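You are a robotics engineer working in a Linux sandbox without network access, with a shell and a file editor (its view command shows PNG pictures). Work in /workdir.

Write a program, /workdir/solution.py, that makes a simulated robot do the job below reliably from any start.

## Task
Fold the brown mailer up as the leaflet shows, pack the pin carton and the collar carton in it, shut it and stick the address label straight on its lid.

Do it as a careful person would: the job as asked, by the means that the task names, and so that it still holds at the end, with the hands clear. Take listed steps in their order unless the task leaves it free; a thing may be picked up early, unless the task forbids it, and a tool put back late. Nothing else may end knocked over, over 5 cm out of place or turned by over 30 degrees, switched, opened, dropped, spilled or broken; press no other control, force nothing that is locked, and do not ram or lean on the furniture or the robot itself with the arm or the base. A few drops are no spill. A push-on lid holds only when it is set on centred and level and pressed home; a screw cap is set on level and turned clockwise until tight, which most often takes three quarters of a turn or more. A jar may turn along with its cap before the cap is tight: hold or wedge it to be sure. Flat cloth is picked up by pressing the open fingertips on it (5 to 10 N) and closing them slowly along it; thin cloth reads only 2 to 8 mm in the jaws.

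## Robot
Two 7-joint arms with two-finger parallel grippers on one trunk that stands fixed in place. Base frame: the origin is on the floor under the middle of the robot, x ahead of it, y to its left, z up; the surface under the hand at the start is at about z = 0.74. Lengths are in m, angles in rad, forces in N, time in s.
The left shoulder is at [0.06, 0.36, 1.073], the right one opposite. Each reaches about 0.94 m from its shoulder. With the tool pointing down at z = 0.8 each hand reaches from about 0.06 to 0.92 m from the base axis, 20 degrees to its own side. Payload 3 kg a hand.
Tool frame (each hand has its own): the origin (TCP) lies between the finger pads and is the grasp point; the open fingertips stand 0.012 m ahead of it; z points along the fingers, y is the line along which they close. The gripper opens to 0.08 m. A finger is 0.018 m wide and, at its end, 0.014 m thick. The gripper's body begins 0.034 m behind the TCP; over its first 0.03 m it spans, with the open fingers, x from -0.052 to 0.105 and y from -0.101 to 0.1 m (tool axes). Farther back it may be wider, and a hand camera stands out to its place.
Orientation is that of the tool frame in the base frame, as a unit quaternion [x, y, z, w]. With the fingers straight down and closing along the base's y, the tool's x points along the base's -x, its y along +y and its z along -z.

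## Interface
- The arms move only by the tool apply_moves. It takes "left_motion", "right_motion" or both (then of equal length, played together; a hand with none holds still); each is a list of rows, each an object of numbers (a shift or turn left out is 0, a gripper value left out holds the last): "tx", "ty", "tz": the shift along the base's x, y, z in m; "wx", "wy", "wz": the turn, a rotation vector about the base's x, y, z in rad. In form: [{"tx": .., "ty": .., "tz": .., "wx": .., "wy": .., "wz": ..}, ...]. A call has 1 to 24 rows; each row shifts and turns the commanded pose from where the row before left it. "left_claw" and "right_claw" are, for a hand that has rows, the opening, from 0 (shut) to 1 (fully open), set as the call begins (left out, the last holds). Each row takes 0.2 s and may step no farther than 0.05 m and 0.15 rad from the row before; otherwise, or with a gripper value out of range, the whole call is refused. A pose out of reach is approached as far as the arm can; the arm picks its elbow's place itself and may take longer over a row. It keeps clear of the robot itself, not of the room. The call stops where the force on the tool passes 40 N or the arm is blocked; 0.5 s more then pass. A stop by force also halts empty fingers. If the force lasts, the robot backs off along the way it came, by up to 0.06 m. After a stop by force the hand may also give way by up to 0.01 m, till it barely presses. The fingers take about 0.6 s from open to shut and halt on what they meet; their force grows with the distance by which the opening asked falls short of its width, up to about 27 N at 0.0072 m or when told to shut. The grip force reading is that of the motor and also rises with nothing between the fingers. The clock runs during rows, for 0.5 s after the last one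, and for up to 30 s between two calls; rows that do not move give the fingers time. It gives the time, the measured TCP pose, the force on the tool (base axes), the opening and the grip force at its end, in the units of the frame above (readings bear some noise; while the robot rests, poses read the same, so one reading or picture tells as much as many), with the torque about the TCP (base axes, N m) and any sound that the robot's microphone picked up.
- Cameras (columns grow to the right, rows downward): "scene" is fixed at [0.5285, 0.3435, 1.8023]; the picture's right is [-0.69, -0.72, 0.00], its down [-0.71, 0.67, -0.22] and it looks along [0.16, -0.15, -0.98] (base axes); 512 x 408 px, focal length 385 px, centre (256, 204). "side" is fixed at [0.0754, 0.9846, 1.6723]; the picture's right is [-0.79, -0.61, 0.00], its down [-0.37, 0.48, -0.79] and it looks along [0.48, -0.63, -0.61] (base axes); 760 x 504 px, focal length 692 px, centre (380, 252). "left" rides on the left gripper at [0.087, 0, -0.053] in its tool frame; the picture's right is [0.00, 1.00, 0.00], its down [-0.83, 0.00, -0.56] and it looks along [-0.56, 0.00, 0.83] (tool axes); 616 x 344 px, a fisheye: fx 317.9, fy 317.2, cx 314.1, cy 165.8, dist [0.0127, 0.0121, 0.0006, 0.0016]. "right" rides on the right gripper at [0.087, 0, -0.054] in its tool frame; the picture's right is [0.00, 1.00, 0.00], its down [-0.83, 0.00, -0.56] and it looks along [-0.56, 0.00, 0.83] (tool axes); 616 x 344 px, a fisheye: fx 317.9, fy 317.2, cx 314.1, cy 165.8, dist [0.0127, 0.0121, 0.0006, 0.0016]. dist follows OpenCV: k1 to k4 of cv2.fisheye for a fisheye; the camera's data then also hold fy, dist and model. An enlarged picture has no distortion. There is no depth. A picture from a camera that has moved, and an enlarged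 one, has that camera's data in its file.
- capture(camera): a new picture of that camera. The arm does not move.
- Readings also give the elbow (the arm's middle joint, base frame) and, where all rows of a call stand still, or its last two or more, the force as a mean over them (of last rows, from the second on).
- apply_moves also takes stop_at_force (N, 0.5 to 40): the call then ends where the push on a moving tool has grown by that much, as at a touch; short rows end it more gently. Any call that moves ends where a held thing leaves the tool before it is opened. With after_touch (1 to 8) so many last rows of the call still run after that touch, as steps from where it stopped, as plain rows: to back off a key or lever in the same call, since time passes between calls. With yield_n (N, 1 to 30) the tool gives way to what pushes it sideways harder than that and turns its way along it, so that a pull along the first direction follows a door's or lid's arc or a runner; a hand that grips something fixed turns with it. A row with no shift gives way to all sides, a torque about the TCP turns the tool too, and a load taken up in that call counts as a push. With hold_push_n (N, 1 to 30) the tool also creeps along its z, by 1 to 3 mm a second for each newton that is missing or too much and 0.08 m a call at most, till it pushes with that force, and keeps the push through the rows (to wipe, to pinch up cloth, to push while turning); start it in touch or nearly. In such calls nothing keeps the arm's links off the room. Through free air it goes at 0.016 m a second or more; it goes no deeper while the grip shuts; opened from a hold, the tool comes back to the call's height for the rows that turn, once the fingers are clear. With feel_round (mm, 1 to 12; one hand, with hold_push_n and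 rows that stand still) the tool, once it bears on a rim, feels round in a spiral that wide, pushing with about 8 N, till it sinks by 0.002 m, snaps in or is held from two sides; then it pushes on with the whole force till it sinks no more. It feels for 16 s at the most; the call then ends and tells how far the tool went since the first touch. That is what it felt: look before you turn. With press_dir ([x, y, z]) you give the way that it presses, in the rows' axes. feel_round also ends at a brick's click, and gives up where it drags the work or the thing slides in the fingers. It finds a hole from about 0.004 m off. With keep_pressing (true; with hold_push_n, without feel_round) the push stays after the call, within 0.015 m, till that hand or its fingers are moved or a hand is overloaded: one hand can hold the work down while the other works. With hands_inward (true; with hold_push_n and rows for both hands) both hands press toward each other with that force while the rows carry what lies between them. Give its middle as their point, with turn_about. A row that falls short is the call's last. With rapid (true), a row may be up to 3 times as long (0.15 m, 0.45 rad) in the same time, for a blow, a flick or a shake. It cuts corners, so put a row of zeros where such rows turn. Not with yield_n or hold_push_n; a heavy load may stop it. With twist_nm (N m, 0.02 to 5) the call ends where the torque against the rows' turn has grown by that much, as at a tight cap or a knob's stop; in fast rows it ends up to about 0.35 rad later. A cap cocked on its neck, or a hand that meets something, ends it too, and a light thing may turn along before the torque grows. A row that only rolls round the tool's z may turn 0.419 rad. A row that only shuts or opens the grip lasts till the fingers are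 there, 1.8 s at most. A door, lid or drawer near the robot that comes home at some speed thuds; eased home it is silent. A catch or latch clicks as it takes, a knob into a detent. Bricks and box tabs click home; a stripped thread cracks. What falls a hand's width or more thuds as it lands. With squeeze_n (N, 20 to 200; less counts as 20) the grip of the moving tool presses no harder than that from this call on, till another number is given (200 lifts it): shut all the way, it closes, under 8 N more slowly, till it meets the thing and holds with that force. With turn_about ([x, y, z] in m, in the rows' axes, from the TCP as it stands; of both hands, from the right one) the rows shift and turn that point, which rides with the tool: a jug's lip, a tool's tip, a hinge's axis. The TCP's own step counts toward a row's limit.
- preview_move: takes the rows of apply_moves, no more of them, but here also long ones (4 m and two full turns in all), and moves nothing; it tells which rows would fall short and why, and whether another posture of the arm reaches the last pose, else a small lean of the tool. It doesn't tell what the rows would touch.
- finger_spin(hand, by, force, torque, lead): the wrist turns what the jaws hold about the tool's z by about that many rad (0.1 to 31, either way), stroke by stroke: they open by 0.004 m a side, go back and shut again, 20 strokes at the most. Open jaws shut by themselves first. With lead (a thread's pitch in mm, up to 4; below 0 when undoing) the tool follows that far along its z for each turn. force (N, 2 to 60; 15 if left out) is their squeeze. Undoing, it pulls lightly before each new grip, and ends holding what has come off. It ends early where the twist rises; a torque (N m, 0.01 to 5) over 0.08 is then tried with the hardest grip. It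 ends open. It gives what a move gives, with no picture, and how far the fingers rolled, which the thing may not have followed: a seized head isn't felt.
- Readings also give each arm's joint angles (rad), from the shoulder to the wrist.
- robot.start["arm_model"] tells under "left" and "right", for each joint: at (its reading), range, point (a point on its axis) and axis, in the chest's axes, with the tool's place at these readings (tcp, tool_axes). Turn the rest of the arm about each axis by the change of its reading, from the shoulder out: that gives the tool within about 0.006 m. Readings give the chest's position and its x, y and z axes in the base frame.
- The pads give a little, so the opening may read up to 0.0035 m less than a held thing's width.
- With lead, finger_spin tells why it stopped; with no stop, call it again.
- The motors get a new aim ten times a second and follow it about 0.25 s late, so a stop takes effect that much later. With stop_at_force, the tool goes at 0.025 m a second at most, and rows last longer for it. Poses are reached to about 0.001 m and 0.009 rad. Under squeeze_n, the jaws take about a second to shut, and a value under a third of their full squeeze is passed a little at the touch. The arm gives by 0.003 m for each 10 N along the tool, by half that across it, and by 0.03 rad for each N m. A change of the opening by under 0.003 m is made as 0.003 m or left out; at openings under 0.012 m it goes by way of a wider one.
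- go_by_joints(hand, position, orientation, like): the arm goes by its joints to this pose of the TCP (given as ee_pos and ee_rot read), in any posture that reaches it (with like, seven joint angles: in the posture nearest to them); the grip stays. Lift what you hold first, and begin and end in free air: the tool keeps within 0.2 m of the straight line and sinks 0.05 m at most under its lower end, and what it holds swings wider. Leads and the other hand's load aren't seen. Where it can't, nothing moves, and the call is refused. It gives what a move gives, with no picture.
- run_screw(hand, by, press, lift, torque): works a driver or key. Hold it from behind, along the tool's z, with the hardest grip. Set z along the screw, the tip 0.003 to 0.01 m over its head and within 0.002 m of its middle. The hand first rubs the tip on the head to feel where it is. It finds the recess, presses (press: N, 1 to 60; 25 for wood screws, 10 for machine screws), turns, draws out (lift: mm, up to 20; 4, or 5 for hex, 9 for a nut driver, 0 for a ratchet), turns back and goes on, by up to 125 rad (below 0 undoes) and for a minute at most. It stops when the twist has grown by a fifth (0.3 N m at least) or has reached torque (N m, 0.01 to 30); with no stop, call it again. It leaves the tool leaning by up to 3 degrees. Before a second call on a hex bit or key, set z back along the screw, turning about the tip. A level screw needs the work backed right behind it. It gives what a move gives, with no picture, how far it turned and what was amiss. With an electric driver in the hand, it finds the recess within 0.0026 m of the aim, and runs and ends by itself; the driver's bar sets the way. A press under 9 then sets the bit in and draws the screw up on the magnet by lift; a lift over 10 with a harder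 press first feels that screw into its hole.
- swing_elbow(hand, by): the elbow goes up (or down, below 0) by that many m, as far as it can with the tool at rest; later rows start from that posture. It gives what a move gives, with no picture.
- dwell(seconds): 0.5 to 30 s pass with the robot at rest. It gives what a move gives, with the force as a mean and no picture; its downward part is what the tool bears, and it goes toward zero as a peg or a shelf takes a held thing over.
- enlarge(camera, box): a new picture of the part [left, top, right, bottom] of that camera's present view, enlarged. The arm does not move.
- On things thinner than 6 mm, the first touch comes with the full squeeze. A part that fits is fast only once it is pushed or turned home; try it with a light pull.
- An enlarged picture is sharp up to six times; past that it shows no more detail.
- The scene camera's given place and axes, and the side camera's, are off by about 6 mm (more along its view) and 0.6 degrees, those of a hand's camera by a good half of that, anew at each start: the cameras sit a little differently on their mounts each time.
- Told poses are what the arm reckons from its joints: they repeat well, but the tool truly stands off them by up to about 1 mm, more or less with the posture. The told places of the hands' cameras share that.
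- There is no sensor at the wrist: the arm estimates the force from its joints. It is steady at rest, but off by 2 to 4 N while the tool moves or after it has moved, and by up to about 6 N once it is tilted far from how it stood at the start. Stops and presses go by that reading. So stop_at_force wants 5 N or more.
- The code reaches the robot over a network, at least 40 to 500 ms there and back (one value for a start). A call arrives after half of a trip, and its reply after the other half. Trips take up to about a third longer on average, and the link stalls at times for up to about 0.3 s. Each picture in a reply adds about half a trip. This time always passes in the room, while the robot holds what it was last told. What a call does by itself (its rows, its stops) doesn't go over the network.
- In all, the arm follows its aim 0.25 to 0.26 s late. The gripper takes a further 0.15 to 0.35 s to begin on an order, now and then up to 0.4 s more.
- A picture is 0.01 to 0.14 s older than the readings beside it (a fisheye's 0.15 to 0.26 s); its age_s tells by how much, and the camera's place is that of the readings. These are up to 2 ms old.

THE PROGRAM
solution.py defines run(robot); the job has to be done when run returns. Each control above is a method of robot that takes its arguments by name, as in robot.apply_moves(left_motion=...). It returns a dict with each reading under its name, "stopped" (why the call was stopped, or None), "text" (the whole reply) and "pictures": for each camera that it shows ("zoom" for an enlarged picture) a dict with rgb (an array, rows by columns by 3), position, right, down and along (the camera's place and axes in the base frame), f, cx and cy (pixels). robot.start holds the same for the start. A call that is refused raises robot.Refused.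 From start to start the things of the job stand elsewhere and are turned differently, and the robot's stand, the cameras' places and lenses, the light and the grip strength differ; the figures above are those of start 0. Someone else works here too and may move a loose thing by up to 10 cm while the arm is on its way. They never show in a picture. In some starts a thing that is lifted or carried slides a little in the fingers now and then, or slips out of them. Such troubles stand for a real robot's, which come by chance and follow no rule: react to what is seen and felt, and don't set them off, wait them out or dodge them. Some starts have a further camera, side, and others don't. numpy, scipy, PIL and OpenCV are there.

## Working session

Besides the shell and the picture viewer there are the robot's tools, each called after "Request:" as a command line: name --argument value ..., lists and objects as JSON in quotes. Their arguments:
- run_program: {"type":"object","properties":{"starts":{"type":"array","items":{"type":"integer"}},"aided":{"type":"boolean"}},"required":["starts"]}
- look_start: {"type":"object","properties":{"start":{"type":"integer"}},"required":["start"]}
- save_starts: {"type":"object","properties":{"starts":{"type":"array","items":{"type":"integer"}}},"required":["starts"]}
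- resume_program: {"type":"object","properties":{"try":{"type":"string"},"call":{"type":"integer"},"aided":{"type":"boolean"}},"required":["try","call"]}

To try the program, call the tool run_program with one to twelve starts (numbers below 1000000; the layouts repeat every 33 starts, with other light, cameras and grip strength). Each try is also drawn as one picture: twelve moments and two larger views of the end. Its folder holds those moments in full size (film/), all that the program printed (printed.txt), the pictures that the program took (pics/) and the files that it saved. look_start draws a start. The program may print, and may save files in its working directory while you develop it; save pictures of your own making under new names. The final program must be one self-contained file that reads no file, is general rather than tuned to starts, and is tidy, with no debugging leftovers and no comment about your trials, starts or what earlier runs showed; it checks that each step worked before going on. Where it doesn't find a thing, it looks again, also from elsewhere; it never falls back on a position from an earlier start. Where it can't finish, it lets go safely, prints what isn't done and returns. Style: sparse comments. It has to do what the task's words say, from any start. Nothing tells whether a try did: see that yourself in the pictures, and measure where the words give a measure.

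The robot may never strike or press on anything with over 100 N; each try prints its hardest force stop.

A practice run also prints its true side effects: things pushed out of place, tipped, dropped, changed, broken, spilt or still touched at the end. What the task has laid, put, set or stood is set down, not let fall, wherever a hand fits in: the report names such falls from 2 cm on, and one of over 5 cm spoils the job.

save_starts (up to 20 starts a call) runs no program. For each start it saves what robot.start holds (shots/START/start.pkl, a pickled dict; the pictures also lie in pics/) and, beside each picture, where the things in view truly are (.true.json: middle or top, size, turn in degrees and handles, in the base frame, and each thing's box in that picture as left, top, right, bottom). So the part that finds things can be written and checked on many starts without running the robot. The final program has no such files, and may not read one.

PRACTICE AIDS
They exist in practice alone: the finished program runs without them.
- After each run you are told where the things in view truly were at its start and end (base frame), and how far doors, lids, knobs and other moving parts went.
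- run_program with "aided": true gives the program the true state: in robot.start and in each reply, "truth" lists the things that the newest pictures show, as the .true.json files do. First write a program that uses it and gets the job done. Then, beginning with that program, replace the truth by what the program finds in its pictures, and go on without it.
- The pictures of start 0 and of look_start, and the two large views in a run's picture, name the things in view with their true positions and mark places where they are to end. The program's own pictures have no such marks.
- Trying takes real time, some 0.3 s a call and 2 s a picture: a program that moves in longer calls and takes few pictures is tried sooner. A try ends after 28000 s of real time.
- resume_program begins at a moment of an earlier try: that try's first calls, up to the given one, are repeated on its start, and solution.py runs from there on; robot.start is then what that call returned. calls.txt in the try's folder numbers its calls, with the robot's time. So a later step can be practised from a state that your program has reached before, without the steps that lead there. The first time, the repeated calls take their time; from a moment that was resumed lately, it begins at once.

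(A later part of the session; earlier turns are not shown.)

```bash
cd /workdir; cat src/d_plan.py; sed -n 1,330p src/e_steps.py
```

```text
def rectangle(x0, x1, y0, y1):
    return np.array([(x0, y0, 0), (x1, y0, 0), (x1, y1, 0), (x0, y1, 0)], float)


def rim(pieces, step=15):
    """Points along the outlines of these pieces, seen from above."""
    points = []
    for piece in pieces:
        hull = cv2.convexHull(piece[:, :2].astype(np.float32))[:, 0]
        for a, b in zip(hull, np.roll(hull, -1, 0)):
            points += list(np.linspace(a, b, 2 + int(np.linalg.norm(b - a) / step))[:-1])
    return np.array(points) @ [1, 1j]


def placed(points, places):
    """Points (as complex numbers) of a frame at each of these (x, y, yaw)."""
    places = np.asarray(places, float)
    return (places[..., :2] @ [1, 1j])[..., None] + np.exp(1j * np.radians(places[..., 2:])) * points


def place_of(frame):
    return np.r_[frame.origin[:2], frame.yaw]


FLAT_BLANK = mailer_pieces(WORLD, {})
HAND_RIM = rim([rectangle(-32, 32, -100, 100), rectangle(-52, 105, -20, 20)])

# What the mailer and the hands take up while the long walls are raised, and after that.
FIRST_ROOM = rim(FLAT_BLANK + [rectangle(-105, 105, -255, 0)])
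SECOND_ROOM = rim([rectangle(-285, 285, -165, 140), rectangle(-316, 316, -80, 65), rectangle(-360, 360, -78, -42)])


class Table:
    """The table's front edge, and how far each spot is from the things that have to stay where they are."""

    def __init__(self, views, loose, fixed):
        green = np.max([view.mapped(view.green) for view in views], 0) > 0.5
        parts, sizes = cv2.connectedComponentsWithStats(grown(green, -2).astype(np.uint8))[1:3]
        top = grown(parts == 1 + sizes[1:, cv2.CC_STAT_AREA].argmax(), 2)
        self.edge = np.percentile(MAP[top.argmax(0), 0, 0][top.any(0)], 25)
        taken = ~top & ~grown(on_map(loose), 5) & (MAP[..., 0] > self.edge + 20)
        taken = (grown(grown(taken, -4), 4) | on_map(fixed)).astype(np.uint8)
        self.room = MAP_STEP * (cv2.distanceTransform(1 - taken, cv2.DIST_L2, 5)
                                - cv2.distanceTransform(taken, cv2.DIST_L2, 5))

    def clearance(self, points, places):
        spots = placed(points, places)
        return self.room[cells(np.stack([spots.real, spots.imag], -1))].min(-1)

    def work_place(self, room, yaw, xs, y):
        """The frame, as near as may be to the first of xs and to y, at which this much room is free."""
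        places = np.array([(x, side, yaw) for x in xs for side in np.arange(-60, 330, 10)])
        cost = (np.hypot(places[:, 0] - xs[0], places[:, 1] - y)
                + np.maximum(20 - self.clearance(room, places), 0) ** 2)
        return frame_at(places[cost.argmin()])

    def free_spot(self, beyond, others):
        """A place for a carton, to the left of this y and clear of the other cartons."""
        places = np.array([(x, y, 180) for x in self.edge + np.arange(75, 320, 15) for y in beyond + np.arange(0, 150, 25)])
        near = np.min([np.linalg.norm(places[:, :2] - other.origin[:2], axis=1) for other in others], 0)
        cost = (np.hypot(places[:, 0] - 480, 2 * (places[:, 1] - beyond)) + np.maximum(130 - near, 0) ** 2
                + np.maximum(20 - self.clearance(rim([rectangle(-50, 50, -60, 60)]), places), 0) ** 2)
        return frame_at(places[cost.argmin()])

    def route(self, pieces, pivot, start, goal):
        """Places along a way from start to goal: over to a roomy spot, round about the pivot, and on."""
        def line(a, b):
            length = np.linalg.norm((np.subtract(b, a)) * [1, 1, 3])
            return np.linspace(a, b, 2 + int(length / 12))[1:]

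        points, first, last = rim(pieces) - 1j * pivot, start.point([0, pivot, 0])[:2], goal.point([0, pivot, 0])[:2]
        spots = [first, last] + [(x, y) for x in self.edge + np.arange(130, 300, 20) for y in range(-100, 400, 25)]
        turn = wrap(goal.yaw - start.yaw)
        ways = [np.vstack([[(*first, start.yaw)], line((*first, start.yaw), (*spot, start.yaw)),
                           line((*spot, start.yaw), (*spot, yaw)), line((*spot, yaw), (*last, yaw))])
                for spot in spots if spot[0] > self.edge + 75
                for yaw in {start.yaw + turn, start.yaw + turn - 360 * np.sign(turn) * (abs(turn) > 120)}]
        way = min(ways, key=lambda w: len(w) + (np.maximum(20 - self.clearance(points, w), 0) ** 2).sum() / 40)
        origins = placed(np.array([-1j * pivot]), way)[:, 0]
        return np.c_[origins.real, origins.imag, way[:, 2]]


SIDE_HAND = {1: "right", -1: "left"}
CAGE_REACH = 785

# Inner corners of the blank: x, y and the way out of them. Two opposite ones hold it on all sides.
NOOK_PAIRS = [((s * 133, 53.5, s, 1), (-s * 133, -53.5, -s, -1)) for s in (1, -1)] + [
    ((s * 72.7, 209, s, 1), (-s * 133, -53.5, -s, -1)) for s in (1, -1)]


def in_nook(nook, place, camera, gap):
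    """Where the shut fingers stand in a nook of the blank."""
    x, y, out_x, out_y = nook
    along, across = abs(cos(camera - place[2])), abs(sin(camera - place[2]))
    return frame_at(place).point([x + out_x * (9 * along + 14 * across + gap),
                                  y + out_y * (9 * across + 14 * along + gap), 0])


def best_cage(arms, table, way):
    """(merit, the nook and bearing for each hand, the part of the way) for the hold that takes the blank farthest."""
    def merit(spare):
        spare = np.minimum.accumulate(spare)
        count = int((spare > 0).sum())
        return count + min(spare[count - 1], 50) / 10 * min(count / 12, 1), count

    def hold(hand, nook):
        options = []
        for camera in range(90, 271, 30):
            tips = np.array([in_nook(nook, place, camera, 4)[:2] for place in way])
            spare = np.minimum(CAGE_REACH - np.linalg.norm(tips - 1000 * arms.chains[hand].points[0][:2], axis=1),
                               table.clearance(HAND_RIM, np.c_[tips, np.full(len(tips), camera)]))
            options.append((merit(spare)[0] - abs(camera - 180) / 50, camera, tips, spare))
        return max(options, key=lambda option: option[0])[1:]

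    best = (0, None, way[:1])
    for nooks in NOOK_PAIRS + [pair[::-1] for pair in NOOK_PAIRS]:
        cameras, (left, right), spares = zip(*map(hold, HANDS, nooks))
        value, count = merit(np.min([*spares, (left - right)[:, 1] / 4], 0))
        overhang = table.edge + 10 - min(left[0, 0], right[0, 0])
        value -= min(count / 3, 4) * (overhang > 0)
        if count > 1 and overhang < 70 and value > best[0]:
            best = value, dict(zip(HANDS, zip(nooks, cameras))), way[:count]
    return best


def next_slide(arms, table, blank, goal):
    """The holds and the way of the next slide: towards the goal or, where the arms can't go on, a step aside."""
    def onward(start):
        way = table.route(FLAT_BLANK, 42, start, goal)
        merit, holds, part = best_cage(arms, table, way)
        return merit + 20 * (len(part) == len(way)), holds, part

    options = [onward(blank)]
    if options[0][0] < 5:
        for bearing in range(0, 360, 45):
            way = place_of(blank) + np.outer(np.arange(0, 80, 12), [cos(bearing), sin(bearing), 0])
            _, holds, part = best_cage(arms, table, way)
            end = frame_at(part[-1])
            if holds and table.clearance(rim(FLAT_BLANK), part[-1]) > 0 and end.point([0, 42, 0])[0] > table.edge + 75:
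                options.append((onward(end)[0] - 3, holds, part))
    _, holds, way = max(options, key=lambda option: option[0])
    if holds is None:
        raise Failed("the hands find no hold on the blank")
    return holds, way


def slide_blank(arms, holds, way, edge, unmoved):
    def pose(hand, place, gap, z):
        nook, camera = holds[hand]
        return WORLD.pose(np.r_[in_nook(nook, place, camera, gap)[:2], z], hand_rot(camera))

    for hand in HANDS:
        arms.ready(hand, [pose(hand, way[0], 6, TABLE_Z + 80)] + [pose(hand, p, 2, TABLE_Z) for p in way[::4]])
        arms.go(hand, pose(hand, way[0], 6, TABLE_Z + 80), jaws=0, rest=1)
    unmoved()
    level = {}
    for hand in sorted(HANDS, key=lambda hand: -arms.at(hand)[0]):
        arms.go(hand, pose(hand, way[0], 6, TABLE_Z + 8), speed=100, rest=1)
        if level and arms.at(hand)[0] < edge + 10:
            level[hand] = level[OTHER[hand]] + 0.2
        else:
            arms.touch_down(hand, 14, TABLE_Z)
            level[hand] = arms.at(hand)[2] + 1.3
        arms.go(hand, pose(hand, way[0], 6, level[hand]))
    unmoved()
    arms.move({hand: pose(hand, way[0], 1.5, level[hand]) for hand in HANDS}, speed=20)
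    if arms.move({hand: [pose(hand, place, 1.5, level[hand]) for place in way] for hand in HANDS},
                 speed=25, stop_at_force=10):
        arms.move({hand: pose(hand, way[-1], 5, level[hand] + 1) for hand in HANDS}, speed=20)
    arms.move({hand: arms.shifted(hand, [0, 0, 100]) for hand in HANDS}, speed=100)


def hold_down(arms, hand, pose_at, force, opening, unmoved):
    """Presses the blank to the table; pose_at(z) is the hand's pose at that height."""
    arms.ready(hand, [pose_at(130), pose_at(3)])
    arms.go(hand, pose_at(130), jaws=opening, rest=1)
    unmoved()
    arms.go(hand, pose_at(9), rest=1)
    arms.touch_down(hand, 12, TABLE_Z + 3)
    unmoved()
    arms.press(hand, force)


def lift_edge(arms, hand, hinge, end, height, pose_at):
    """Raises a flat panel by friction on its cut edge, which lies at this height, then gets the fingertips under it.

    pose_at(out, z, lean) is the pose with the fingertips' edge that far out from the box's middle.
    """
    def on_arc(beyond, a):
        r = end - hinge + beyond
        return pose_at(hinge + r * cos(a), level + r * sin(a), 0)

    def under(a, lean, depth, overlap):
        r = end - hinge - overlap
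        return pose_at(hinge + r * cos(a) - depth * sin(lean), 1.5 + r * sin(a) - depth * cos(lean), lean)

    if height > 37:
        arms.go(hand, [pose_at(end + 45, 100, 30), pose_at(end + 30, 28, 30)], speed=100)
        return
    arms.go(hand, pose_at(end + 6, 7, 0), speed=100, rest=1)
    arms.touch_down(hand, 13, TABLE_Z)
    level = arms.at(hand)[2] - TABLE_Z + 0.3
    arms.go(hand, [on_arc(3, 0), on_arc(-6.5, 0)], speed=10, rest=1)
    dbg_force(arms, hand)
    arms.go(hand, [on_arc(-6.5, a) for a in range(7, 43, 7)], speed=15, rest=3)
    dbg_force(arms, hand, f"edge {level:.1f}")
    arms.go(hand, [on_arc(19, 42), pose_at(end + 9, 25, 15), under(12, 12, 7, -7)], speed=50)
    arms.go(hand, [under(12, 12, 7, 4.5), under(20, 25, 9, 4.5), under(30, 30, 12, 3.5), under(38, 30, 15, 2.5)],
            speed=20)


def overfold(arms, hand, behind, first, peak):
    """Card springs back, so a wall is pushed far past upright and held there."""
    arms.go(hand, [behind(a) for a in range(first, 141, 10)], speed=40)
    arms.go(hand, [behind(a) for a in np.linspace(144, peak, 4)], speed=15)
    arms.wait(4)
    arms.go(hand, [behind(a) for a in range(150, 69, -10)], speed=40)


def fold_front(arms, box, unmoved):
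    def pose_at(out, z, lean):
        return box.pose([0, -out, z], hand_rot(-90, lean), TIP_AHEAD)

    def behind(a):
        lean = np.interp(a, [30, 60, 90, 150], [30, 45, 50, 37])
        return pose_at(HALF_Y + 50 * cos(a) + 1.5 * sin(a), 1.5 + 50 * sin(a) - 1.5 * cos(a), lean)

    hold_down(arms, "left", lambda z: box.pose([0, 32, z], hand_rot(90, 33), TIP_BEHIND), 24, 60, unmoved)
    arms.ready("right", [pose_at(125, 100, 0), pose_at(125, 0, 0), behind(40), behind(90), behind(156)])
    arms.go("right", pose_at(125, 100, 0), jaws=48)
    lift_edge(arms, "right", HALF_Y, FRONT_Y, box.height("front"), pose_at)
    overfold(arms, "right", behind, 40, 156)
    arms.go("right", [pose_at(100, 60, 40), pose_at(110, 130, 0)])
    arms.rise("left", 100)


def fold_back(arms, box, unmoved):
    """The tuck and the lid are lifted first; the fingers then pass under them to the back wall."""
    def pose_at(out, z, lean):
        return box.pose([0, out, z], hand_rot(90, lean), TIP_AHEAD)

    def behind(a):
        lean = np.interp(a, [90, 150], [50, 35])
        return pose_at(HALF_Y + 52 * cos(a) + 1.5 * sin(a), 1.5 + 52 * sin(a) - 1.5 * cos(a), lean)

    swing = [pose_at(HALF_Y + r * cos(a), r * sin(a), lean)
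             for a, r, lean in ((14, 194, 35), (30, 186, 40), (45, 187, 45), (58, 192, 45), (70, 198, 45), (82, 203, 45))]
    round_under = [pose_at(*p) for p in ((150, 185, 45), (215, 160, 45), (250, 110, 45), (240, 35, 42), (185, 34, 42),
                                         (120, 38, 44), (95, 44, 46), (72, 50, 49))]
    hold_down(arms, "right", lambda z: box.pose([-156, 0, z], hand_rot(180, 30), TIP_BEHIND), 30, 70, unmoved)
    arms.ready("left", [pose_at(280, 100, 0), pose_at(280, 0, 0)] + swing + round_under + [behind(156)])
    arms.go("left", pose_at(280, 100, 0) if box.height("tuck") < 37 else pose_at(340, 130, 0), jaws=40)
    lift_edge(arms, "left", TUCK_Y, END_Y, box.height("tuck"), pose_at)
    arms.go("left", swing, speed=60)
    arms.wait(3)
    arms.go("left", round_under, speed=60)
    overfold(arms, "left", behind, 80, 153)
    arms.go("left", [pose_at(170, 70, 45), pose_at(200, 150, 0)])
    arms.rise("right", 100)


def wall_pinch(box, s, z, lean):
    return box.pose([s * 52, -HALF_Y - 1, z], hand_rot(90 - 90 * s, lean))


def pinch_wall(arms, hand, over, pose, thickness, unmoved, then=()):
    arms.ready(hand, [over, pose, *then])
    arms.go(hand, over, jaws=38, rest=1)
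    if not arms.move({hand: pose}, speed=25, rest=1, stop_at_force=9):
        raise Mishap("the fingers met the wall's top")
    unmoved()
    if not thickness - 3 < arms.pinch(hand) < thickness + 4:
        raise Mishap("the fingers missed the wall")


def hold_front(arms, box, s, unmoved, lean=35, then=()):
    """Takes the front wall from its end on side s."""
    pinch_wall(arms, SIDE_HAND[s], wall_pinch(box, s, 130, lean), wall_pinch(box, s, 48, lean), 4, unmoved, then)


def leave_wall(arms, hand, away=(0, 0, 60)):
    arms.open(hand, 34)
    arms.go(hand, arms.shifted(hand, away))


def drag_box(arms, box, way, unmoved):
    path = [wall_pinch(frame_at(place), -1, 48.5, 0) for place in way]
    hold_front(arms, box, -1, unmoved, 0, path[::4])
    arms.go("left", path, speed=60, spin=25, rest=2)
    leave_wall(arms, "left")


def start_back_ear(arms, box, s):
    """Pushes the back ear out from under the lid's wing, where an upright hand can't get at it."""
    def pose(out, y, z=28):
        return box.pose([s * out, y, z], hand_rot(90 - 90 * s, 40, 90 - 105 * s), TIP_AHEAD)

    hand = SIDE_HAND[s]
    arms.ready(hand, [pose(190, 36, 130), pose(114, 36), pose(104, -6)])
    arms.go(hand, pose(190, 36, 130), jaws=80)
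    arms.go(hand, [pose(150, 36), pose(114, 36)], speed=80)
    arms.go(hand, pose(114, 20), speed=30)
    arms.go(hand, [pose(112, 8), pose(104, -8), pose(98, -12)], speed=30, jaws=40)
    arms.wait(3)
    arms.go(hand, [pose(112, 5), pose(150, 5), pose(190, 0, 130)], speed=80)


def fold_ear(arms, box, s, end):
    """end is 1 for the back ear and -1 for the front ear."""
    def behind(a):
        lean = np.interp(a, [25, 60, 90], [28, 22, 16]) if end > 0 else 0
        off = 1.5 + 7 * abs(sin(a)) + 9 * abs(cos(a))
        tip = [s * (EAR_X + 37 * cos(a) + off * sin(a)), end * (HALF_Y + 1 - 37 * sin(a) + off * cos(a)), 28 + 4 * end]
        return box.pose(tip, hand_rot(-90, lean), (0, s * 47, 12))

    def beside(a, out, y, z):
        p, q = behind(a)
        return p + box.rot.apply([s * out, y, z]), q

    hand = SIDE_HAND[s]
    first, peak = (25, 155) if end > 0 else (-35, 147)
    arms.ready(hand, [beside(first, 30, -20, 100)] + [behind(a) for a in (first, 60, 100, peak)])
    arms.go(hand, beside(first, 30, -20, 100), jaws=80)
    arms.go(hand, [beside(first, 25 * (end > 0), 0, 0), behind(first)], speed=80)
    arms.go(hand, [behind(a) for a in np.linspace(first, peak, 14)], speed=40)
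    arms.wait(4)
    arms.go(hand, [behind(a) for a in range(peak - 15, 59, -15)], speed=50)
    arms.go(hand, beside(60, 30, -20 * (end > 0), 110))


def fold_ears(arms, box, s, unmoved):
    hold_front(arms, box, -s, unmoved)
    start_back_ear(arms, box, s)
    fold_ear(arms, box, s, 1)
    fold_ear(arms, box, s, -1)
    leave_wall(arms, SIDE_HAND[-s])


def raise_side(arms, box, s, unmoved):
    def pose_at(out, z, lean):
        return box.pose([s * out, -60, z], hand_rot(90 - 90 * s, lean), TIP_AHEAD)

    def behind(a):
        return pose_at(HALF_X + 116 * cos(a), 1.5 + 116 * sin(a), np.interp(a, [20, 50], [33, 45]))

    hand, holder = SIDE_HAND[s], SIDE_HAND[-s]
    hold_front(arms, box, -s, unmoved)
    arms.press(holder, 20)
    arms.ready(hand, [pose_at(230, 100, 0), pose_at(230, 5, 0), pose_at(205, 25, 30), behind(60), behind(105)])
    arms.go(hand, pose_at(230, 100, 0), jaws=64)
    lift_edge(arms, hand, INNER_X - 2, END_X, box.height(("inner", s)), pose_at)
    arms.go(hand, [behind(a) for a in np.linspace(20, 104, 9)], speed=60)
    arms.wait(3)
    arms.go(hand, [behind(a) for a in (90, 75, 60, 45)] + [pose_at(215, 110, 40)], speed=70)
    leave_wall(arms, holder)


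def square_back(arms, box, s):
    """Draws the back wall upright by the tuck, so that its ear lies fully inside the side wall."""
    def pose(y, z):
        return box.pose([s * 50, y, z], hand_rot(90 - 90 * s, 22))

    hand = SIDE_HAND[s]
    arms.ready(hand, [pose(68, 250), pose(-8, 195)])
    arms.go(hand, [pose(68, 250), pose(68, 195)], jaws=80, speed=100)
    arms.go(hand, pose(-8, 195), speed=60, rest=3)
    arms.go(hand, pose(45, 195), speed=25)
    arms.go(hand, pose(45, 260))


def astride(box, s, inner, z, opening):
    """The jaws across side wall s, with the inner pad this far from the box's middle."""
    return box.pose([s * (inner + opening / 2), -8, z], hand_rot(-90))


def roll_side(arms, box, s, lean_back, unmoved):
    """Rolls the upright side over the ears and down into the box."""
    def behind(a):
        return astride(box, s, 85 - 36 * sin(a) + np.interp(a, [70, 90], [15.5, 0]), 68 + 36 * cos(a), 80)

    hand, holder = SIDE_HAND[s], SIDE_HAND[-s]
    hold_front(arms, box, -s, unmoved)
    arms.press(holder, 20)
    if lean_back:
        square_back(arms, box, s)
    arms.ready(hand, [astride(box, s, 200, 200, 80), behind(90), astride(box, s, 80, 24, 10)])
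    arms.go(hand, [astride(box, s, 200, 200, 80), astride(box, s, 200, 95, 80)], jaws=80)
    arms.go(hand, [astride(box, s, 150, 104, 80), behind(0)], speed=50)
    arms.go(hand, [behind(a) for a in range(15, 91, 15)], speed=30)
    leave_wall(arms, holder, box.rot.apply([-s * 80, 0, 100]))
    for inner, z, opening in ((50, 66, 52), (52, 45, 52), (56, 30, 40), (68, 24, 24)):
        arms.go(hand, astride(box, s, inner, z, opening), speed=25, jaws=opening)
    seat_tab(arms, box, s)


def seat_tab(arms, box, s):
    """Squeezes the two layers together and pushes the inner one down until its tab clicks into the slot."""
    hand, clicks = SIDE_HAND[s], arms.clicks
    arms.go(hand, astride(box, s, 72, 26, 19), speed=25, jaws=19, rest=1)
    for _ in range(4):
        arms.go(hand, astride(box, s, 77.8, 26, 14), speed=20, jaws=14, rest=3, squeeze_n=200)
        arms.go(hand, astride(box, s, 80, 26, 10), speed=20, jaws=0, rest=7)
        for _ in range(4):
            if arms.width(hand) > 11.5:
                arms.wait(2)
        arms.pinch(hand)
        for z in (17, 12, 8, 4):
            arms.move({hand: astride(box, s, 80, z, 10)}, speed=10, rest=2)
            if arms.clicks > clicks or arms.force(hand)[2] > 30:
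                break
```

```bash
cd /workdir; sed -n 331,600p src/e_steps.py
```

```text
        if arms.clicks > clicks:
            break
    arms.go(hand, astride(box, s, 65, 14, 40), speed=20, jaws=40, rest=2)
    arms.go(hand, astride(box, s, 65, 130, 40))


def fold_wing(arms, box, s, unmoved):
    def radius(a):
        return np.interp(a, [90, 150], [36, 30])

    def behind(a, opening, r=None):
        r = r or radius(a)
        y = HALF_Y + 1 - r * sin(a) + 1.5 * cos(a) + np.interp(a, [70, 110], [14, 0]) + opening / 2
        return box.pose([s * (WING_X + r * cos(a) + 5.5 * sin(a)), y, 112], hand_rot(90 - 90 * s, 65))

    hand, holder = SIDE_HAND[s], SIDE_HAND[-s]
    pinch_wall(arms, holder, box.pose([-s * 84.8, -45, 110], hand_rot(-90, 20)),
               box.pose([-s * 84.8, -30, 48], hand_rot(-90, 20)), 9, unmoved)
    arms.press(holder, 15)
    p, q = behind(-15, 70, 100)
    over = p + [0, 0, 60], q
    arms.ready(hand, [over, behind(-15, 70), behind(90, 70), behind(160, 20)])
    arms.go(hand, over, jaws=70)
    arms.go(hand, behind(-25, 70), speed=100)
    arms.go(hand, [behind(a, 70) for a in range(-10, 111, 15)], speed=40)
    for a in (125, 140, 150, 160):
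        opening = radius(a) * sin(a) + (13 if a < 145 else 5)
        arms.go(hand, behind(a, opening), speed=30, jaws=opening, rest=2)
    arms.wait(4)
    arms.go(hand, behind(130, 45), speed=30, jaws=45)
    arms.go(hand, [behind(a, 70) for a in (110, 85, 70)], speed=50, jaws=70)
    arms.go(hand, arms.shifted(hand, box.rot.apply([s * 80, 0, 60])))
    leave_wall(arms, holder, box.rot.apply([0, -20, 60]))


def ridge(lid):
    """(y, z) of the crease between the lid and the tuck."""
    return np.array([HALF_Y + 0.5 - (TUCK_Y - LID_Y) * sin(lid), HEIGHT + (TUCK_Y - LID_Y) * cos(lid)])


def over_lid(box, y, z):
    return box.pose([0, y, z], hand_rot(180))


def fold_tuck(arms, box, unmoved):
    """The palm bears on the tuck's edge, so the lid stays upright."""
    def palm_on_edge(tuck, above=0):
        lid = np.interp(tuck, [17, 85], [0, 5])
        y, z = ridge(lid) + (END_Y - TUCK_Y - 2) * np.array([-sin(lid + tuck), cos(lid + tuck)])
        return over_lid(box, y + 26, z + 1.5 * sin(lid + tuck) - 46 + above)

    arms.ready("left", [palm_on_edge(17, 70), palm_on_edge(85)])
    arms.go("left", palm_on_edge(17, 70), jaws=80, rest=1)
    unmoved()
    arms.go("left", palm_on_edge(17, 10), speed=100, rest=1)
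    arms.go("left", [palm_on_edge(a) for a in np.linspace(17, 85, 12)], speed=25)
    arms.wait(4)
    arms.go("left", [palm_on_edge(a) for a in (70, 55, 40)], speed=50)
    arms.rise("left", 60)


def shut_lid(arms, box, unmoved):
    """The fingers straddle the ridge: one swings the lid down, the other keeps the tuck bent past the front wall."""
    def roof(lid, opening):
        front = 66 - lid
        depth = (opening - 1.5 / cos(front) - 1.5 / cos(lid)) / (sin(front) / cos(front) + sin(lid) / cos(lid))
        y, z = ridge(lid)
        return over_lid(box, y + (depth * sin(lid) + 1.5) / cos(lid) - opening / 2, z - depth)

    y, z = ridge(0) - [6, 0]
    arms.ready("left", [over_lid(box, y, z + 60), roof(30, 38), over_lid(box, -42, 58)])
    arms.go("left", over_lid(box, y, z + 60), jaws=42, rest=2)
    unmoved()
    arms.go("left", over_lid(box, y, z - 7), speed=30)
    for low, high, opening in ((3, 30, 38), (34, 42, 44), (45, 50, 52), (53, 74, 60)):
        arms.go("left", [roof(a, opening) for a in np.linspace(low, high, 6)], speed=30, jaws=opening)
    for y, z, opening in ((-30, 76, 60), (-36, 72, 44), (-42, 68, 32), (-42, 58, 32)):
        arms.go("left", over_lid(box, y, z), speed=15, rest=1, jaws=opening)
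    arms.wait(5)
    arms.go("left", over_lid(box, -42, 90), speed=20)


def carton_grip(carton, z, lean=0, along=12):
    """The jaws across the carton, with the camera over its +x end."""
    return carton.pose([along, 0, z], hand_rot(0, lean))


def hold_on(arms, carton):
    """The carton's frame, turned to suit the left hand, and the least lean with which that hand reaches it."""
    for lean in (0, 14, -14, 26, -26, -38):
        for yaw in sorted((carton.yaw, carton.yaw + 180), key=lambda yaw: -cos(yaw - 130)):
            frame = Frame(*carton.origin, 105 + wrap(yaw - 105))
            if arms.reaches("left", [carton_grip(frame, 90, lean, 30), carton_grip(frame, 10, lean)]):
                return frame, lean
    raise Failed("a carton is out of reach")


def carry_path(start, goal, lean):
    count = 2 + int(abs(goal.yaw - start.yaw) / 30)
    return [carton_grip(frame_at(place), 42, lean) for place in np.linspace(place_of(start), place_of(goal), count)]


def fetch_carton(arms, name, carton, goal, look):
    """Takes the carton by its top half and carries it, low over the table, to the goal. Gives the hand's lean."""
    carton, lean = hold_on(arms, carton)
    over = carton_grip(carton, 90, lean, 30)
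    arms.ready("left", [over, carton_grip(carton, 10, lean)] + carry_path(carton, goal, lean))
    arms.go("left", over, jaws=80, rest=2)
    seen = look(carton)
    if seen is None or np.linalg.norm(seen.origin - carton.origin) > 30:
        raise Mishap(f"the {name} isn't where it was")
    carton = Frame(*seen.origin, carton.yaw + wrap(2 * (seen.yaw - carton.yaw)) / 2)
    arms.go("left", carton_grip(carton, 40, lean), speed=100)
    if not arms.move({"left": carton_grip(carton, 10, lean)}, speed=25, rest=1, stop_at_force=9):
        raise Mishap(f"the fingers met the {name}'s top")
    if abs(arms.pinch("left") - CARTONS[name][1]) > 5:
        raise Mishap(f"the fingers missed the {name}")
    arms.laden.add("left")
    arms.go("left", carry_path(carton, goal, lean), speed=120)
    return lean


def set_down(arms, name, pose):
    arms.move({"left": pose}, speed=25, rest=1, stop_at_force=9)
    if abs(arms.width("left") - CARTONS[name][1]) > 5:
        raise Mishap(f"the {name} slipped out")
    arms.open("left", CARTONS[name][1] + 10)
    arms.rise("left", 60)


def park_carton(arms, name, carton, spot, look):
    lean = fetch_carton(arms, name, carton, spot, look)
    set_down(arms, name, carton_grip(spot, 10, lean))


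def pack_carton(arms, name, carton, box, x, look, in_hand):
    """The carton goes in across the box, as deep as the palm lets it."""
    def pose(x, y, z):
        return box.pose([x, y, z], hand_rot(-90))

    beside = Frame(*box.point([-230, -8, 0]), 180 + wrap(box.yaw + 90))
    fetch_carton(arms, name, carton, beside, look)
    way = [pose(-200, -20, 42), pose(-200, -20, 92), pose(x, -17, 92)]
    arms.go("left", way, speed=120, rest=2)
    slid = in_hand()
    if slid is None or not -15 < slid[0] < 6 or abs(slid[2]) > 10:
        arms.go("left", way[::-1] + [carton_grip(beside, 42)], speed=120)
        set_down(arms, name, carton_grip(beside, 10))
        raise Mishap(f"the {name} slid in the fingers")
    y = slid[0] - 11.5
    arms.go("left", [pose(x, y, 85), pose(x, y, 76)], speed=50)
    set_down(arms, name, pose(x, y, 22))
    arms.go("left", pose(x, -45, 110))


def label_pitch(skew):
    return 30 + max(abs(skew) / 7, abs(skew) / 3 - 7)


def label_depth(skew):
    """How far the fingertips stay from the label's middle, where its glue begins."""
    return 24 + 9 * abs(sin(skew))


def label_path(frame, skew, flip, steps):
    """Poses of the hand lying down, jaws over and under the label; a step is (y, back along the fingers, z)."""
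    q = rot("x", -label_pitch(skew)) * rot("z", skew) * hand_rot(180 * flip, 90, -90)
    return [frame.pose([back * sin(skew), y - label_depth(skew) - back * cos(skew), z], q) for y, back, z in steps]


def taking_path(label, skew, flip):
    return label_path(label, skew, flip, ((0, 22, 130), (0, 24, 15), (0, 22, 2), (0, 0, 1), (3, 0, 22), (-6, 0, 70),
                                          (-10, 0, 130)))


def laying_path(lid, skew, flip, slope=None):
    """The label hangs from the fingers at this slope, so its far end lands first."""
    length, slope = label_depth(skew) + LABEL[1] / 2, slope or label_pitch(skew) + 4
    y, z = length * (1 - cos(slope)), length * sin(slope)
    return label_path(lid, skew, flip, ((-16, 0, 180), (y, 0, z + 10), (y, 0, z), (6.5, 0, 24), (3.5, 0, 15),
                                        (8, 0, 24), (8, 22, 28), (8, 47, 36), (8, 70, 70)))


def on_lid(box, x=0, y=0, yaw=0):
    return Frame(*box.point([LABEL_X + x, y, 63]), box.yaw + yaw)


def dab(box, y, z, lean=0, x=0):
    return on_lid(box).pose([x, y, z + 0.7 + 0.045 * y], hand_rot(90, lean), TIP_BEHIND if lean else TIP)


def holding_path(arms, box, hand):
    """The way in for the hand that holds the label's far end down."""
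    return [dab(box, 50, 60, 25, -150 * arms.chains[hand].outward), dab(box, 50, 40, 25), dab(box, 33, 5, 25)]


def label_grip(arms, label, box, tried):
    """(hand, skew, flip): a hold, as straight as may be, with which one arm can both take the label and lay it."""
    hands = [OTHER[hand] for hand in HANDS if arms.reaches(hand, holding_path(arms, box, hand))]
    best, grip = -1, None
    for skew, hand, flip in itertools.product((0, 15, -15, 30, -30, 42, -42, 52, -52), hands, (0, 1)):
        cost = abs(skew) / 400 + 0.1 * sum(earlier[:2] == (hand, skew) for earlier in tried)
        if best < 0.3 - cost:
            take = arms.chains[hand].postures(taking_path(label, skew, flip), True)
            lay = take and arms.chains[hand].postures(laying_path(on_lid(box), skew, flip), True)
            if lay:
                swing = np.abs(take[0][1] - lay[0][1]).max() > 2.5
                merit = min(take[0][0], lay[0][0], 0.3) - cost - 0.12 * swing
                if merit > best:
                    best, grip = merit, (hand, skew, flip)
    if grip is None:
        raise Failed("the arms find no hold on the label")
    return grip


def take_label(arms, label, hand, skew, flip, look):
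    path, side = taking_path(label, skew, flip), arms.chains[OTHER[hand]].outward
    watching = [WORLD.pose([*(label.origin[:2] + [-60, 330 * side]), 1048], hand_rot(90 * side, 15))]
    for arm in HANDS[::-1]:
        arms.ready(arm, path if arm == hand else watching, level=arm == hand)
    arms.go(hand, path[1:3], speed=100, jaws=30, rest=2)
    seen = look(OTHER[hand])
    note(f"label again {seen and place_of(seen) - place_of(label)}")
    if seen is not None and np.linalg.norm(seen.origin - label.origin) > 8:
        raise Mishap("the label isn't where it was")
    arms.go(hand, path[3], speed=40, rest=1)
    arms.pinch(hand)
    arms.laden.add(hand)
    arms.go(hand, path[4:], speed=25)


def carry_label(arms, box, hand, skew, flip):
    side = arms.chains[hand].outward
    watching = [box.pose([200 * side, 60, 308], hand_rot(90 - 90 * side))]
    for arm in HANDS:
        arms.ready(arm, laying_path(on_lid(box), skew, flip) if arm == hand else watching, level=arm == hand)


def lay_label(arms, box, hand, skew, flip, in_hand):
    """One hand lays the label's far end on the lid and lets go while the other holds that end down."""
    arms.go(hand, laying_path(on_lid(box), skew, flip)[:2], speed=100, rest=3)
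    off = in_hand(Frame(*arms.at(hand), box.yaw), label_depth(skew), label_pitch(skew))
    if off is None:
        raise Failed("the label isn't in the fingers")
    path, holder = laying_path(on_lid(box, *-off[:3]), skew, flip, off[3]), OTHER[hand]
    way_in = holding_path(arms, box, holder)
    arms.ready(holder, way_in)
    arms.go(holder, way_in[0], jaws=16)
    arms.go(hand, path[1:5], speed=15, rest=2)
    arms.go(holder, way_in, speed=100)
    arms.move({holder: dab(box, 33, -6, 25)}, speed=6, stop_at_force=6)
    arms.press(holder, 10)
    arms.laden.discard(hand)
    arms.go(hand, path[5], speed=20, jaws=16, rest=2)
    arms.go(hand, path[6:], speed=20)
    arms.rise(holder, 20)
    arms.go(holder, way_in[1::-1], speed=100)


def press_label(arms, box, hand):
    arms.ready(hand, [dab(box, 29, 0), dab(box, -30, 0)])
    for y in (29, 14, -1, -16, -30):
        arms.go(hand, [dab(box, y, 15), dab(box, y, 4)], speed=80, jaws=16)
        arms.move({hand: dab(box, y, -5)}, speed=8, rest=3)
        arms.go(hand, dab(box, y, 15), speed=60)
```

```bash
cd /workdir; cat src/f_job.py src/dbg.py
```

```text
PARKED = {"left": WORLD.pose([380, 600, 1048], hand_rot(135)), "right": WORLD.pose([380, -540, 1048], hand_rot(225))}
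TRIES = 4


def both(name, angle):
    return {(name, s): angle for s in (1, -1)}


class Job:
    def __init__(self, robot):
        self.arms = Arms(robot)
        self.eyes = Eyes(robot)
        self.box = self.misfit = self.table = self.places = None
        self.folds, self.cartons = {}, {}

    def park(self):
        for hand in self.arms.latest_first():
            self.arms.ready(hand, [PARKED[hand]])

    def let_go(self):
        for hand in self.arms.latest_first():
            self.arms.withdraw(hand)

    def tries(self, what, step):
        """Repeats a step until it tells that its work is done."""
        for _ in range(TRIES):
            try:
                if step():
                    return
            except Mishap as mishap:
                note(f"{what}: {mishap}")
                self.let_go()
        raise Failed(f"couldn't {what}")

    def find(self, what, spot, hands):
        """Looks with the scene camera, then with the hands' cameras from one place after another."""
        found = spot(self.eyes.view("scene"))
        if found is None:
            self.park()
            found = spot(self.eyes.view("scene"))
        for hand in hands:
            side = self.arms.chains[hand].outward
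            for x, y, camera in ((430, 500, 180), (430, 250, 180), (400, 30, 180), (620, 450, 110), (620, 150, 110)):
                if found is None:
                    self.arms.ready(hand, [WORLD.pose([x, side * y, 1048], hand_rot(side * camera))])
                    found = spot(self.eyes.view(hand))
                    if found is not None or y == 150:
                        self.park()
        if found is None:
            raise Failed(f"can't find {what}")
        return found

    def watch(self, middle, back=110, aside=300, camera=110, lean=15):
        """Views of this point from the scene camera and from a hand high up on either side."""
        for hand in self.arms.latest_first():
            side = self.arms.chains[hand].outward
            x, y = np.clip(middle[0] - back, 330, 620), middle[1] + side * aside
            self.arms.ready(hand, [WORLD.pose([x, y, 1048], hand_rot(side * camera, lean))])
        self.arms.wait(0.5)
        return self.views(middle)

    def views(self, middle):
        return [self.eyes.close_up(middle, 300)] + [self.eyes.view(hand) for hand in HANDS]

    def find_mailer(self, folds):
        def spot(view):
            score, *place = spot_mailer(view, folds)
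            return frame_at(place) if score > 0.6 else None

        return self.find("the mailer", spot, HANDS)

    def look(self, *others, back=110):
        """Measures the mailer, which has one of these sets of folds, most likely the first, or those that it had."""
        states = (*others, self.folds)
        for _ in range(3):
            views = self.watch(self.box.point([0, 30, 30]), back)
            results = [(*measure_mailer(views, folds, self.box), folds) for folds in states]
            box, misfit, folds = min(results, key=lambda result: result[1] + 60 * (result[2] != states[0]))
            dbg_look(self, results)
            if misfit < 2500:
                self.box, self.misfit, self.folds = box, misfit, folds
                return
            self.box = self.find_mailer(self.folds)
        raise Failed("the mailer doesn't look as it should")

    def unmoved(self):
        views = [self.eyes.close_up(self.box.point([0, 30, 30]), 300)]
        views += [self.eyes.view(hand) for hand in HANDS if self.arms.pose(hand)[0][2] > TRAVEL_Z - 40]
        misfits = [view.misfit(self.box.pieces) for view in views]
        note(f"   unmoved {np.round(misfits)}", 1 if max(misfits) > 200 else 2)
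        if max(misfits) > 600 + 3 * self.misfit:
            raise Mishap("the mailer has moved")

    def find_carton(self, name):
        return self.find(f"the {name}", lambda view: spot_carton(view, name), ["left"])

    def carton_look(self, name):
        return lambda near: spot_carton(self.eyes.view("left"), name, near)

    def find_label(self):
        return self.find("the label", spot_label, ["right"])

    def survey(self):
        def step():
            self.park()
            views.append(self.eyes.view("scene"))
            blank = self.find_mailer({})
            middle = blank.point([0, 50, 0])
            near = self.watch(middle) + self.watch(middle, 170, 170, 180, 0)
            self.box = self.eyes.calibrate(near, blank)
            views.extend(near)
            return self.box is not None

        views = []
        self.tries("measure the blank", step)
        self.park()
        self.arms.wait(0.5)
        views += [self.eyes.view(hand) for hand in HANDS]
        self.cartons = {name: self.find_carton(name) for name in CARTONS}
        loose = mailer_pieces(self.box, {}) + [carton_pieces(*carton)[0] for carton in self.cartons.items()]
        self.table = Table(views, loose, [self.find_label().point(block(*LABEL, 0, 0))])
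        edge = self.table.edge
        self.places = (self.table.work_place(FIRST_ROOM, 0, edge + np.array([178, 170, 190]), 60),
                       self.table.work_place(SECOND_ROOM, -90, max(560, edge + 85) + np.array([0, -15, 15, -30]), 0))
        dbg_survey(self)

    def clear_away(self):
        """Sets the cartons aside, beyond the room that the folding takes."""
        way = self.table.route(FLAT_BLANK, 42, self.box, self.places[0])
        limit = 60 + max(placed(rim(FLAT_BLANK), way).imag.max(), self.places[0].origin[1] + 430,
                         self.places[1].origin[1] + 345)

        def step(name):
            self.cartons[name] = carton = self.find_carton(name)
            if carton.origin[1] > limit and hold_on(self.arms, carton)[1] == 0:
                return True
            others = [frame for other, frame in self.cartons.items() if other != name]
            park_carton(self.arms, name, carton, self.table.free_spot(limit + 15, others), self.carton_look(name))
            self.park()
            return False

        for name in sorted(CARTONS, key=lambda name: -self.cartons[name].origin[1]):
            self.tries(f"set the {name} aside", lambda: step(name))

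    def is_at(self, place, within, turned):
        return (np.linalg.norm(self.box.origin - place.origin) < within
                and abs(wrap(self.box.yaw - place.yaw)) < turned)

    def bring_blank(self):
        for _ in range(8):
            self.look()
            if self.is_at(self.places[0], 15, 6):
                return
            holds, way = next_slide(self.arms, self.table, self.box, self.places[0])
            note(f"slide {holds} {way[0]} {way[-1]}")
            try:
                slide_blank(self.arms, holds, way, self.table.edge, self.unmoved)
            except Mishap as mishap:
                note(f"slide: {mishap}")
                self.let_go()
            self.box = self.find_mailer({})
        raise Failed("couldn't slide the blank into reach")

    def bring_box(self, place):
        def step():
            if not self.is_at(place, 25, 8):
                way = self.table.route(mailer_pieces(WORLD, self.folds), 0, self.box, place)
                try:
                    drag_box(self.arms, self.box, way, self.unmoved)
                    self.box = place
                except Mishap as mishap:
                    note(f"drag: {mishap}")
                    self.let_go()
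                    self.box = self.find_mailer(self.folds)
                self.look()
            return self.is_at(place, 25, 8)

        self.tries("draw the box into reach", step)

    def fold(self, what, change, step, *how, halfway=(), back=110, clicks=0):
        states = [{**self.folds, **folds} for folds in (change, *halfway)]
        clicks += self.arms.clicks
        for _ in range(TRIES):
            try:
                step(self.arms, self.box, *how, self.unmoved)
            except Mishap as mishap:
                note(f"{what}: {mishap}")
                self.let_go()
            note(what)
            self.look(*states, back=back)
            if self.folds == states[0] and self.arms.clicks >= clicks:
                return
        raise Failed(f"couldn't {what}")

    def fold_up(self):
        self.bring_blank()
        self.fold("raise the front wall", {"front": 88, **both("front ear", -18)}, fold_front,
                  halfway=[{"front": a} for a in (18, 38, 58, 72)])
        self.fold("raise the back wall", {"back": 81, "tuck": 18, **both("back ear", -10)}, fold_back,
                  halfway=[{"back": a, "tuck": 18} for a in (0, 20, 40, 60)])
        self.bring_box(self.places[1])
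        for s in (1, -1):
            front, back = {("front ear", s): 88}, {("back ear", s): 87}
            self.fold("turn the ears in", {**front, **back, "back": 76}, fold_ears, s, halfway=(front, back), back=0)
        for s in (1, -1):
            self.bring_box(self.places[1])
            self.fold("raise a side wall", {("outer", s): 49, ("inner", s): 12}, raise_side, s,
                      halfway=[{("outer", s): a, ("inner", s): 12} for a in (0, 15, 30)])
            self.fold("roll a side wall in", {("outer", s): 90, ("top", s): 91, ("inner", s): 88, "back": 89},
                      roll_side, s, s == 1, halfway=[{("outer", s): 44, ("top", s): 53, ("inner", s): 58}], clicks=1)

    def is_packed(self, name, x):
        self.arms.ready("left", [self.box.pose([0, -10, 310], hand_rot(-90))])
        self.arms.wait(0.5)
        return carton_inside(self.eyes.view("left"), name, self.box, x)

    def pack(self):
        def step(name, x):
            self.look()
            if not self.is_packed(name, x):
                self.park()
                pack_carton(self.arms, name, self.find_carton(name), self.box, x, self.carton_look(name),
                            lambda: carton_in_hand(self.eyes.view("left"), name, self.arms.pose("left")))
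            return self.is_packed(name, x)

        self.bring_box(self.places[1])
        for name, x in zip(CARTONS, (-24, 28)):
            self.tries(f"pack the {name}", lambda: step(name, x))
        self.look()

    def shut(self):
        for s in (1, -1):
            self.fold("fold a wing in", {("wing", s): 93}, fold_wing, s)
        self.fold("fold the tuck", {"tuck": 50}, fold_tuck)
        self.fold("shut the lid", {"lid": 91.5, "tuck": 88, "back": 91}, shut_lid)

    def take_label(self):
        """Gives the hold that a hand has on the label."""
        def step():
            self.park()
            rough = self.find_label()
            over = WORLD.pose([*(rough.origin[:2] - [30, 0]), 930], hand_rot(180))
            self.arms.ready("right", [over])
            self.arms.go("right", over, jaws=80, rest=2)
            label = spot_label(self.eyes.view("right"), rough)
            if label is None:
                raise Mishap("the label isn't where it was")
            grips.append(label_grip(self.arms, label, self.box, grips))
            note(f"label {place_of(label).round(1)} err {terr('address label', label)} grip {grips[-1]}")
            take_label(self.arms, label, *grips[-1], lambda camera: spot_label(self.eyes.view(camera), label))
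            return True

        grips = []
        self.tries("take the label", step)
        return grips[-1]

    def label(self):
        def views(radius):
            return [self.eyes.close_up(self.box.point([0, 0, 70]), radius), self.eyes.view(OTHER[grip[0]])]

        grip = self.take_label()
        carry_label(self.arms, self.box, *grip)
        box, misfit = measure_mailer(views(300), self.folds, self.box)
        note(f"glance {place_of(box) - place_of(self.box)} {misfit}")
        if misfit < 600 and not self.is_at(box, 4, 3):
            self.box = box
        lay_label(self.arms, self.box, *grip, lambda *hold: label_in_hand(views(150), *hold))
        self.arms.ready(grip[0], [PARKED[grip[0]]])
        press_label(self.arms, self.box, OTHER[grip[0]])
        self.look()
        place = label_on_lid(self.views(self.box.point([0, 0, 65])), self.box)
        note(f"label on lid {place}")
        self.park()
        if place is None or abs(place[2]) > 8:
            raise Failed("the label doesn't lie straight on the lid")


def run(robot):
    job = Job(dbg_wrap(robot))
    stages = [("fold the mailer up", (job.survey, job.clear_away, job.fold_up)), ("pack the cartons", (job.pack,)),
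              ("shut the mailer", (job.shut,)), ("stick the label on", (job.label,))]
    try:
        while stages:
            for step in stages[0][1]:
                step()
            del stages[0]
    except (Failed, Mishap, robot.Refused) as trouble:
        print(f"Stopped: {trouble}. Not done: {', '.join(name for name, _ in stages)}.")
        job.let_go()
    dbg_end(job)


# ---- dev only
from PIL import Image
import pickle, time, traceback
TRUTH = {}
VERB = 1
SPY = []
np.set_printoptions(precision=1, suppress=True, linewidth=200)
class Spy:
    def __init__(s, robot):
        s._r = robot; s.start = robot.start; s.Refused = robot.Refused; s.n = 0; s.t = 0; s.pics = []; s._take(robot.start)
    def _take(s, r):
        s.t = r.get('time', s.t)
        for t in r.get('truth', []): TRUTH[t['name'].replace('brown mailer ', '')] = dict(t, n=s.n)
    def __getattr__(s, k):
        f = getattr(s._r, k)
        def g(**kw):
            try: r = f(**kw)
            except s.Refused as e:
                s.n += 1; note(f'  REFUSED {k} {kw.get("hand")} {np.round(kw.get("position", 0), 2).tolist()} {str(e)[:120]}'); raise
            s.n += 1; s._take(r)
            if k in ('capture', 'enlarge'): s.pics.append((s.n, kw['camera'], next(iter(r['pictures'].values()))))
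            who = [x.name for x in traceback.extract_stack()[-6:-1] if x.name not in ('move', 'go', 'g', 'step', '<lambda>')][-1:]
            if r.get('stopped') and ('stop_at_force' not in kw or '40 N' in r['stopped']): note(f'  STOPPED {who} ' + r['stopped'][:110])
            if k in ('apply_moves', 'go_by_joints'):
                for l in r['text'].split('\n'):
                    if l.strip() and not l.startswith(('time', 'left_', 'right_', 'chest', 'left joints', 'right joints', 'stopped', 'stops so far')): note(f'  > {who} ' + l[:170], 1 if k == 'apply_moves' else 3)
            return r
        return g
def dbg_wrap(robot):
    SPY.append(Spy(robot)); return SPY[0]
def note(text, level=1):
    if level <= VERB: print(f'[{SPY[0].n}]', text)
def tframe(name):
    t = TRUTH[name]; return Frame(t['centre'][0] * 1000, t['centre'][1] * 1000, 740, t['yaw'])
def terr(name, F, sym=360):
    if name not in TRUTH: return place_of(F).round(0)
    T = tframe(name); return np.r_[(F.origin - T.origin)[:2], wrap((F.yaw - T.yaw) * 360 / sym) * sym / 360]
def tfolds():
    ab = lambda n: ''.join(w[0] for w in n.split()) if n != 'lid' else 'lid'
    return ' '.join(f"{ab(n)}={t['now']:.0f}" for n, t in sorted(TRUTH.items()) if 'now' in t and abs(t['now']) > 2.5)
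LOOKS = []
def dbg_look(job, results):
    b = min(results, key=lambda r: r[1] + 60 * (r is not results[0]))
    LOOKS.append(dict(n=SPY[0].n, pics=SPY[0].pics[-3:], near=place_of(job.box), states=[r[2] for r in results], truth={k: dict(v) for k, v in TRUTH.items()}, mounts=job.eyes.mounts.copy(), result=(place_of(b[0]), b[0].pieces, b[2])))
    note(f"  look t={SPY[0].t:.0f} at {place_of(b[0]).round(0)} err {terr('brown mailer', b[0])} misfit {[round(min(r[1], 99999)) for r in results]} {tfolds()}")
def dbg_survey(job):
    note(f"survey t={SPY[0].t:.0f} blank {place_of(job.box).round(0)} err {terr('brown mailer', job.box)} cartons {[terr(n, f, 180) for n, f in job.cartons.items()]} edge {job.table.edge} places {[place_of(p)[:2] for p in job.places]} room {job.table.clearance(FIRST_ROOM, place_of(job.places[0])):.0f} {job.table.clearance(SECOND_ROOM, place_of(job.places[1])):.0f}".replace('array', ''))
    cv2.imwrite('room.png', np.clip(128 + job.table.room, 0, 255).astype(np.uint8)[::-1, ::-1])
    pickle.dump(dict(table=job.table.__dict__, box=place_of(job.box), places=[place_of(p) for p in job.places], mounts=job.eyes.mounts, cartons={n: place_of(f) for n, f in job.cartons.items()}), open('survey.pkl', 'wb'))
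def dbg_end(job):
    if 'address label' in TRUTH and job.box is not None:
        job.eyes.view('scene'); M = tframe('brown mailer')
        for n in ('address label',) + tuple(CARTONS):
            if n in TRUTH: t = TRUTH[n]; note(f"end {n} {M.local(np.array(t['centre']) * 1000).round(0)} yaw {wrap(t['yaw'] - M.yaw)} tilt {t['tilt']}")
        note(tfolds())
    note(f'end t={SPY[0].t:.0f}')
    pickle.dump(LOOKS, open('looks.pkl', 'wb'))
    print('.\n' * 2 + ' ' * 3000)
def rep(A, M, tag=''):
    R = M.rot.inv(); f = lambda v: '[' + ' '.join(f'{x:.0f}' for x in v) + ']'
    hs = [f"{h[0].upper()} e{f(R.apply(A.pose(h)[0] - A.aim[h][0]))} F{f(R.apply(A.force(h)))} w{A.width(h):.0f}" for h in HANDS]
    m = TRUTH['brown mailer']; c = M.local(np.array(m['centre']) * 1000)
    note(f"{tag} {' '.join(hs)} M {f(c)} {wrap(m['yaw'] - M.yaw):.0f} t{m['tilt']} {tfolds()}")
def snap(A, cam, name):
    p = A.robot.capture(camera=cam)['pictures'][cam]; Image.fromarray(p['rgb']).save(name + '.png'); return p
CAMS = {}
def zoom(A, cam, pt, half, name):
    if cam not in CAMS: CAMS[cam] = A.robot.capture(camera=cam)['pictures'][cam]
    p = CAMS[cam]; d = np.asarray(pt) / 1000 - p['position']; z = d @ p['along']
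    u = p['cx'] + p['f'] * (d @ p['right']) / z; v = p['cy'] + p['f'] * (d @ p['down']) / z; h = half / 1000 * p['f'] / z
    H, W = p['rgb'].shape[:2]
    r = A.robot.enlarge(camera=cam, box=[int(max(0, u - h)), int(max(0, v - h * H / W)), int(min(W, u + h)), int(min(H, v + h * H / W))])
    Image.fromarray(r['pictures']['zoom']['rgb']).save(name + '.png')
def done(): print('.\n' * 2 + ' ' * 3000)
def joints(A, tag=''):
    print(tag, *[h[0].upper() + ' ' + ' '.join(f'{v:.2f}' for v in A.last[h + '_joint angles']) for h in HANDS])
FORCES = []
def dbg_force(A, hand, tag=None):
    FORCES.append(' '.join(str(A.force(h).round().astype(int)) for h in (hand, OTHER[hand])))
    if tag: note(f'  {tag} ' + ' | '.join(FORCES)); FORCES.clear()
```

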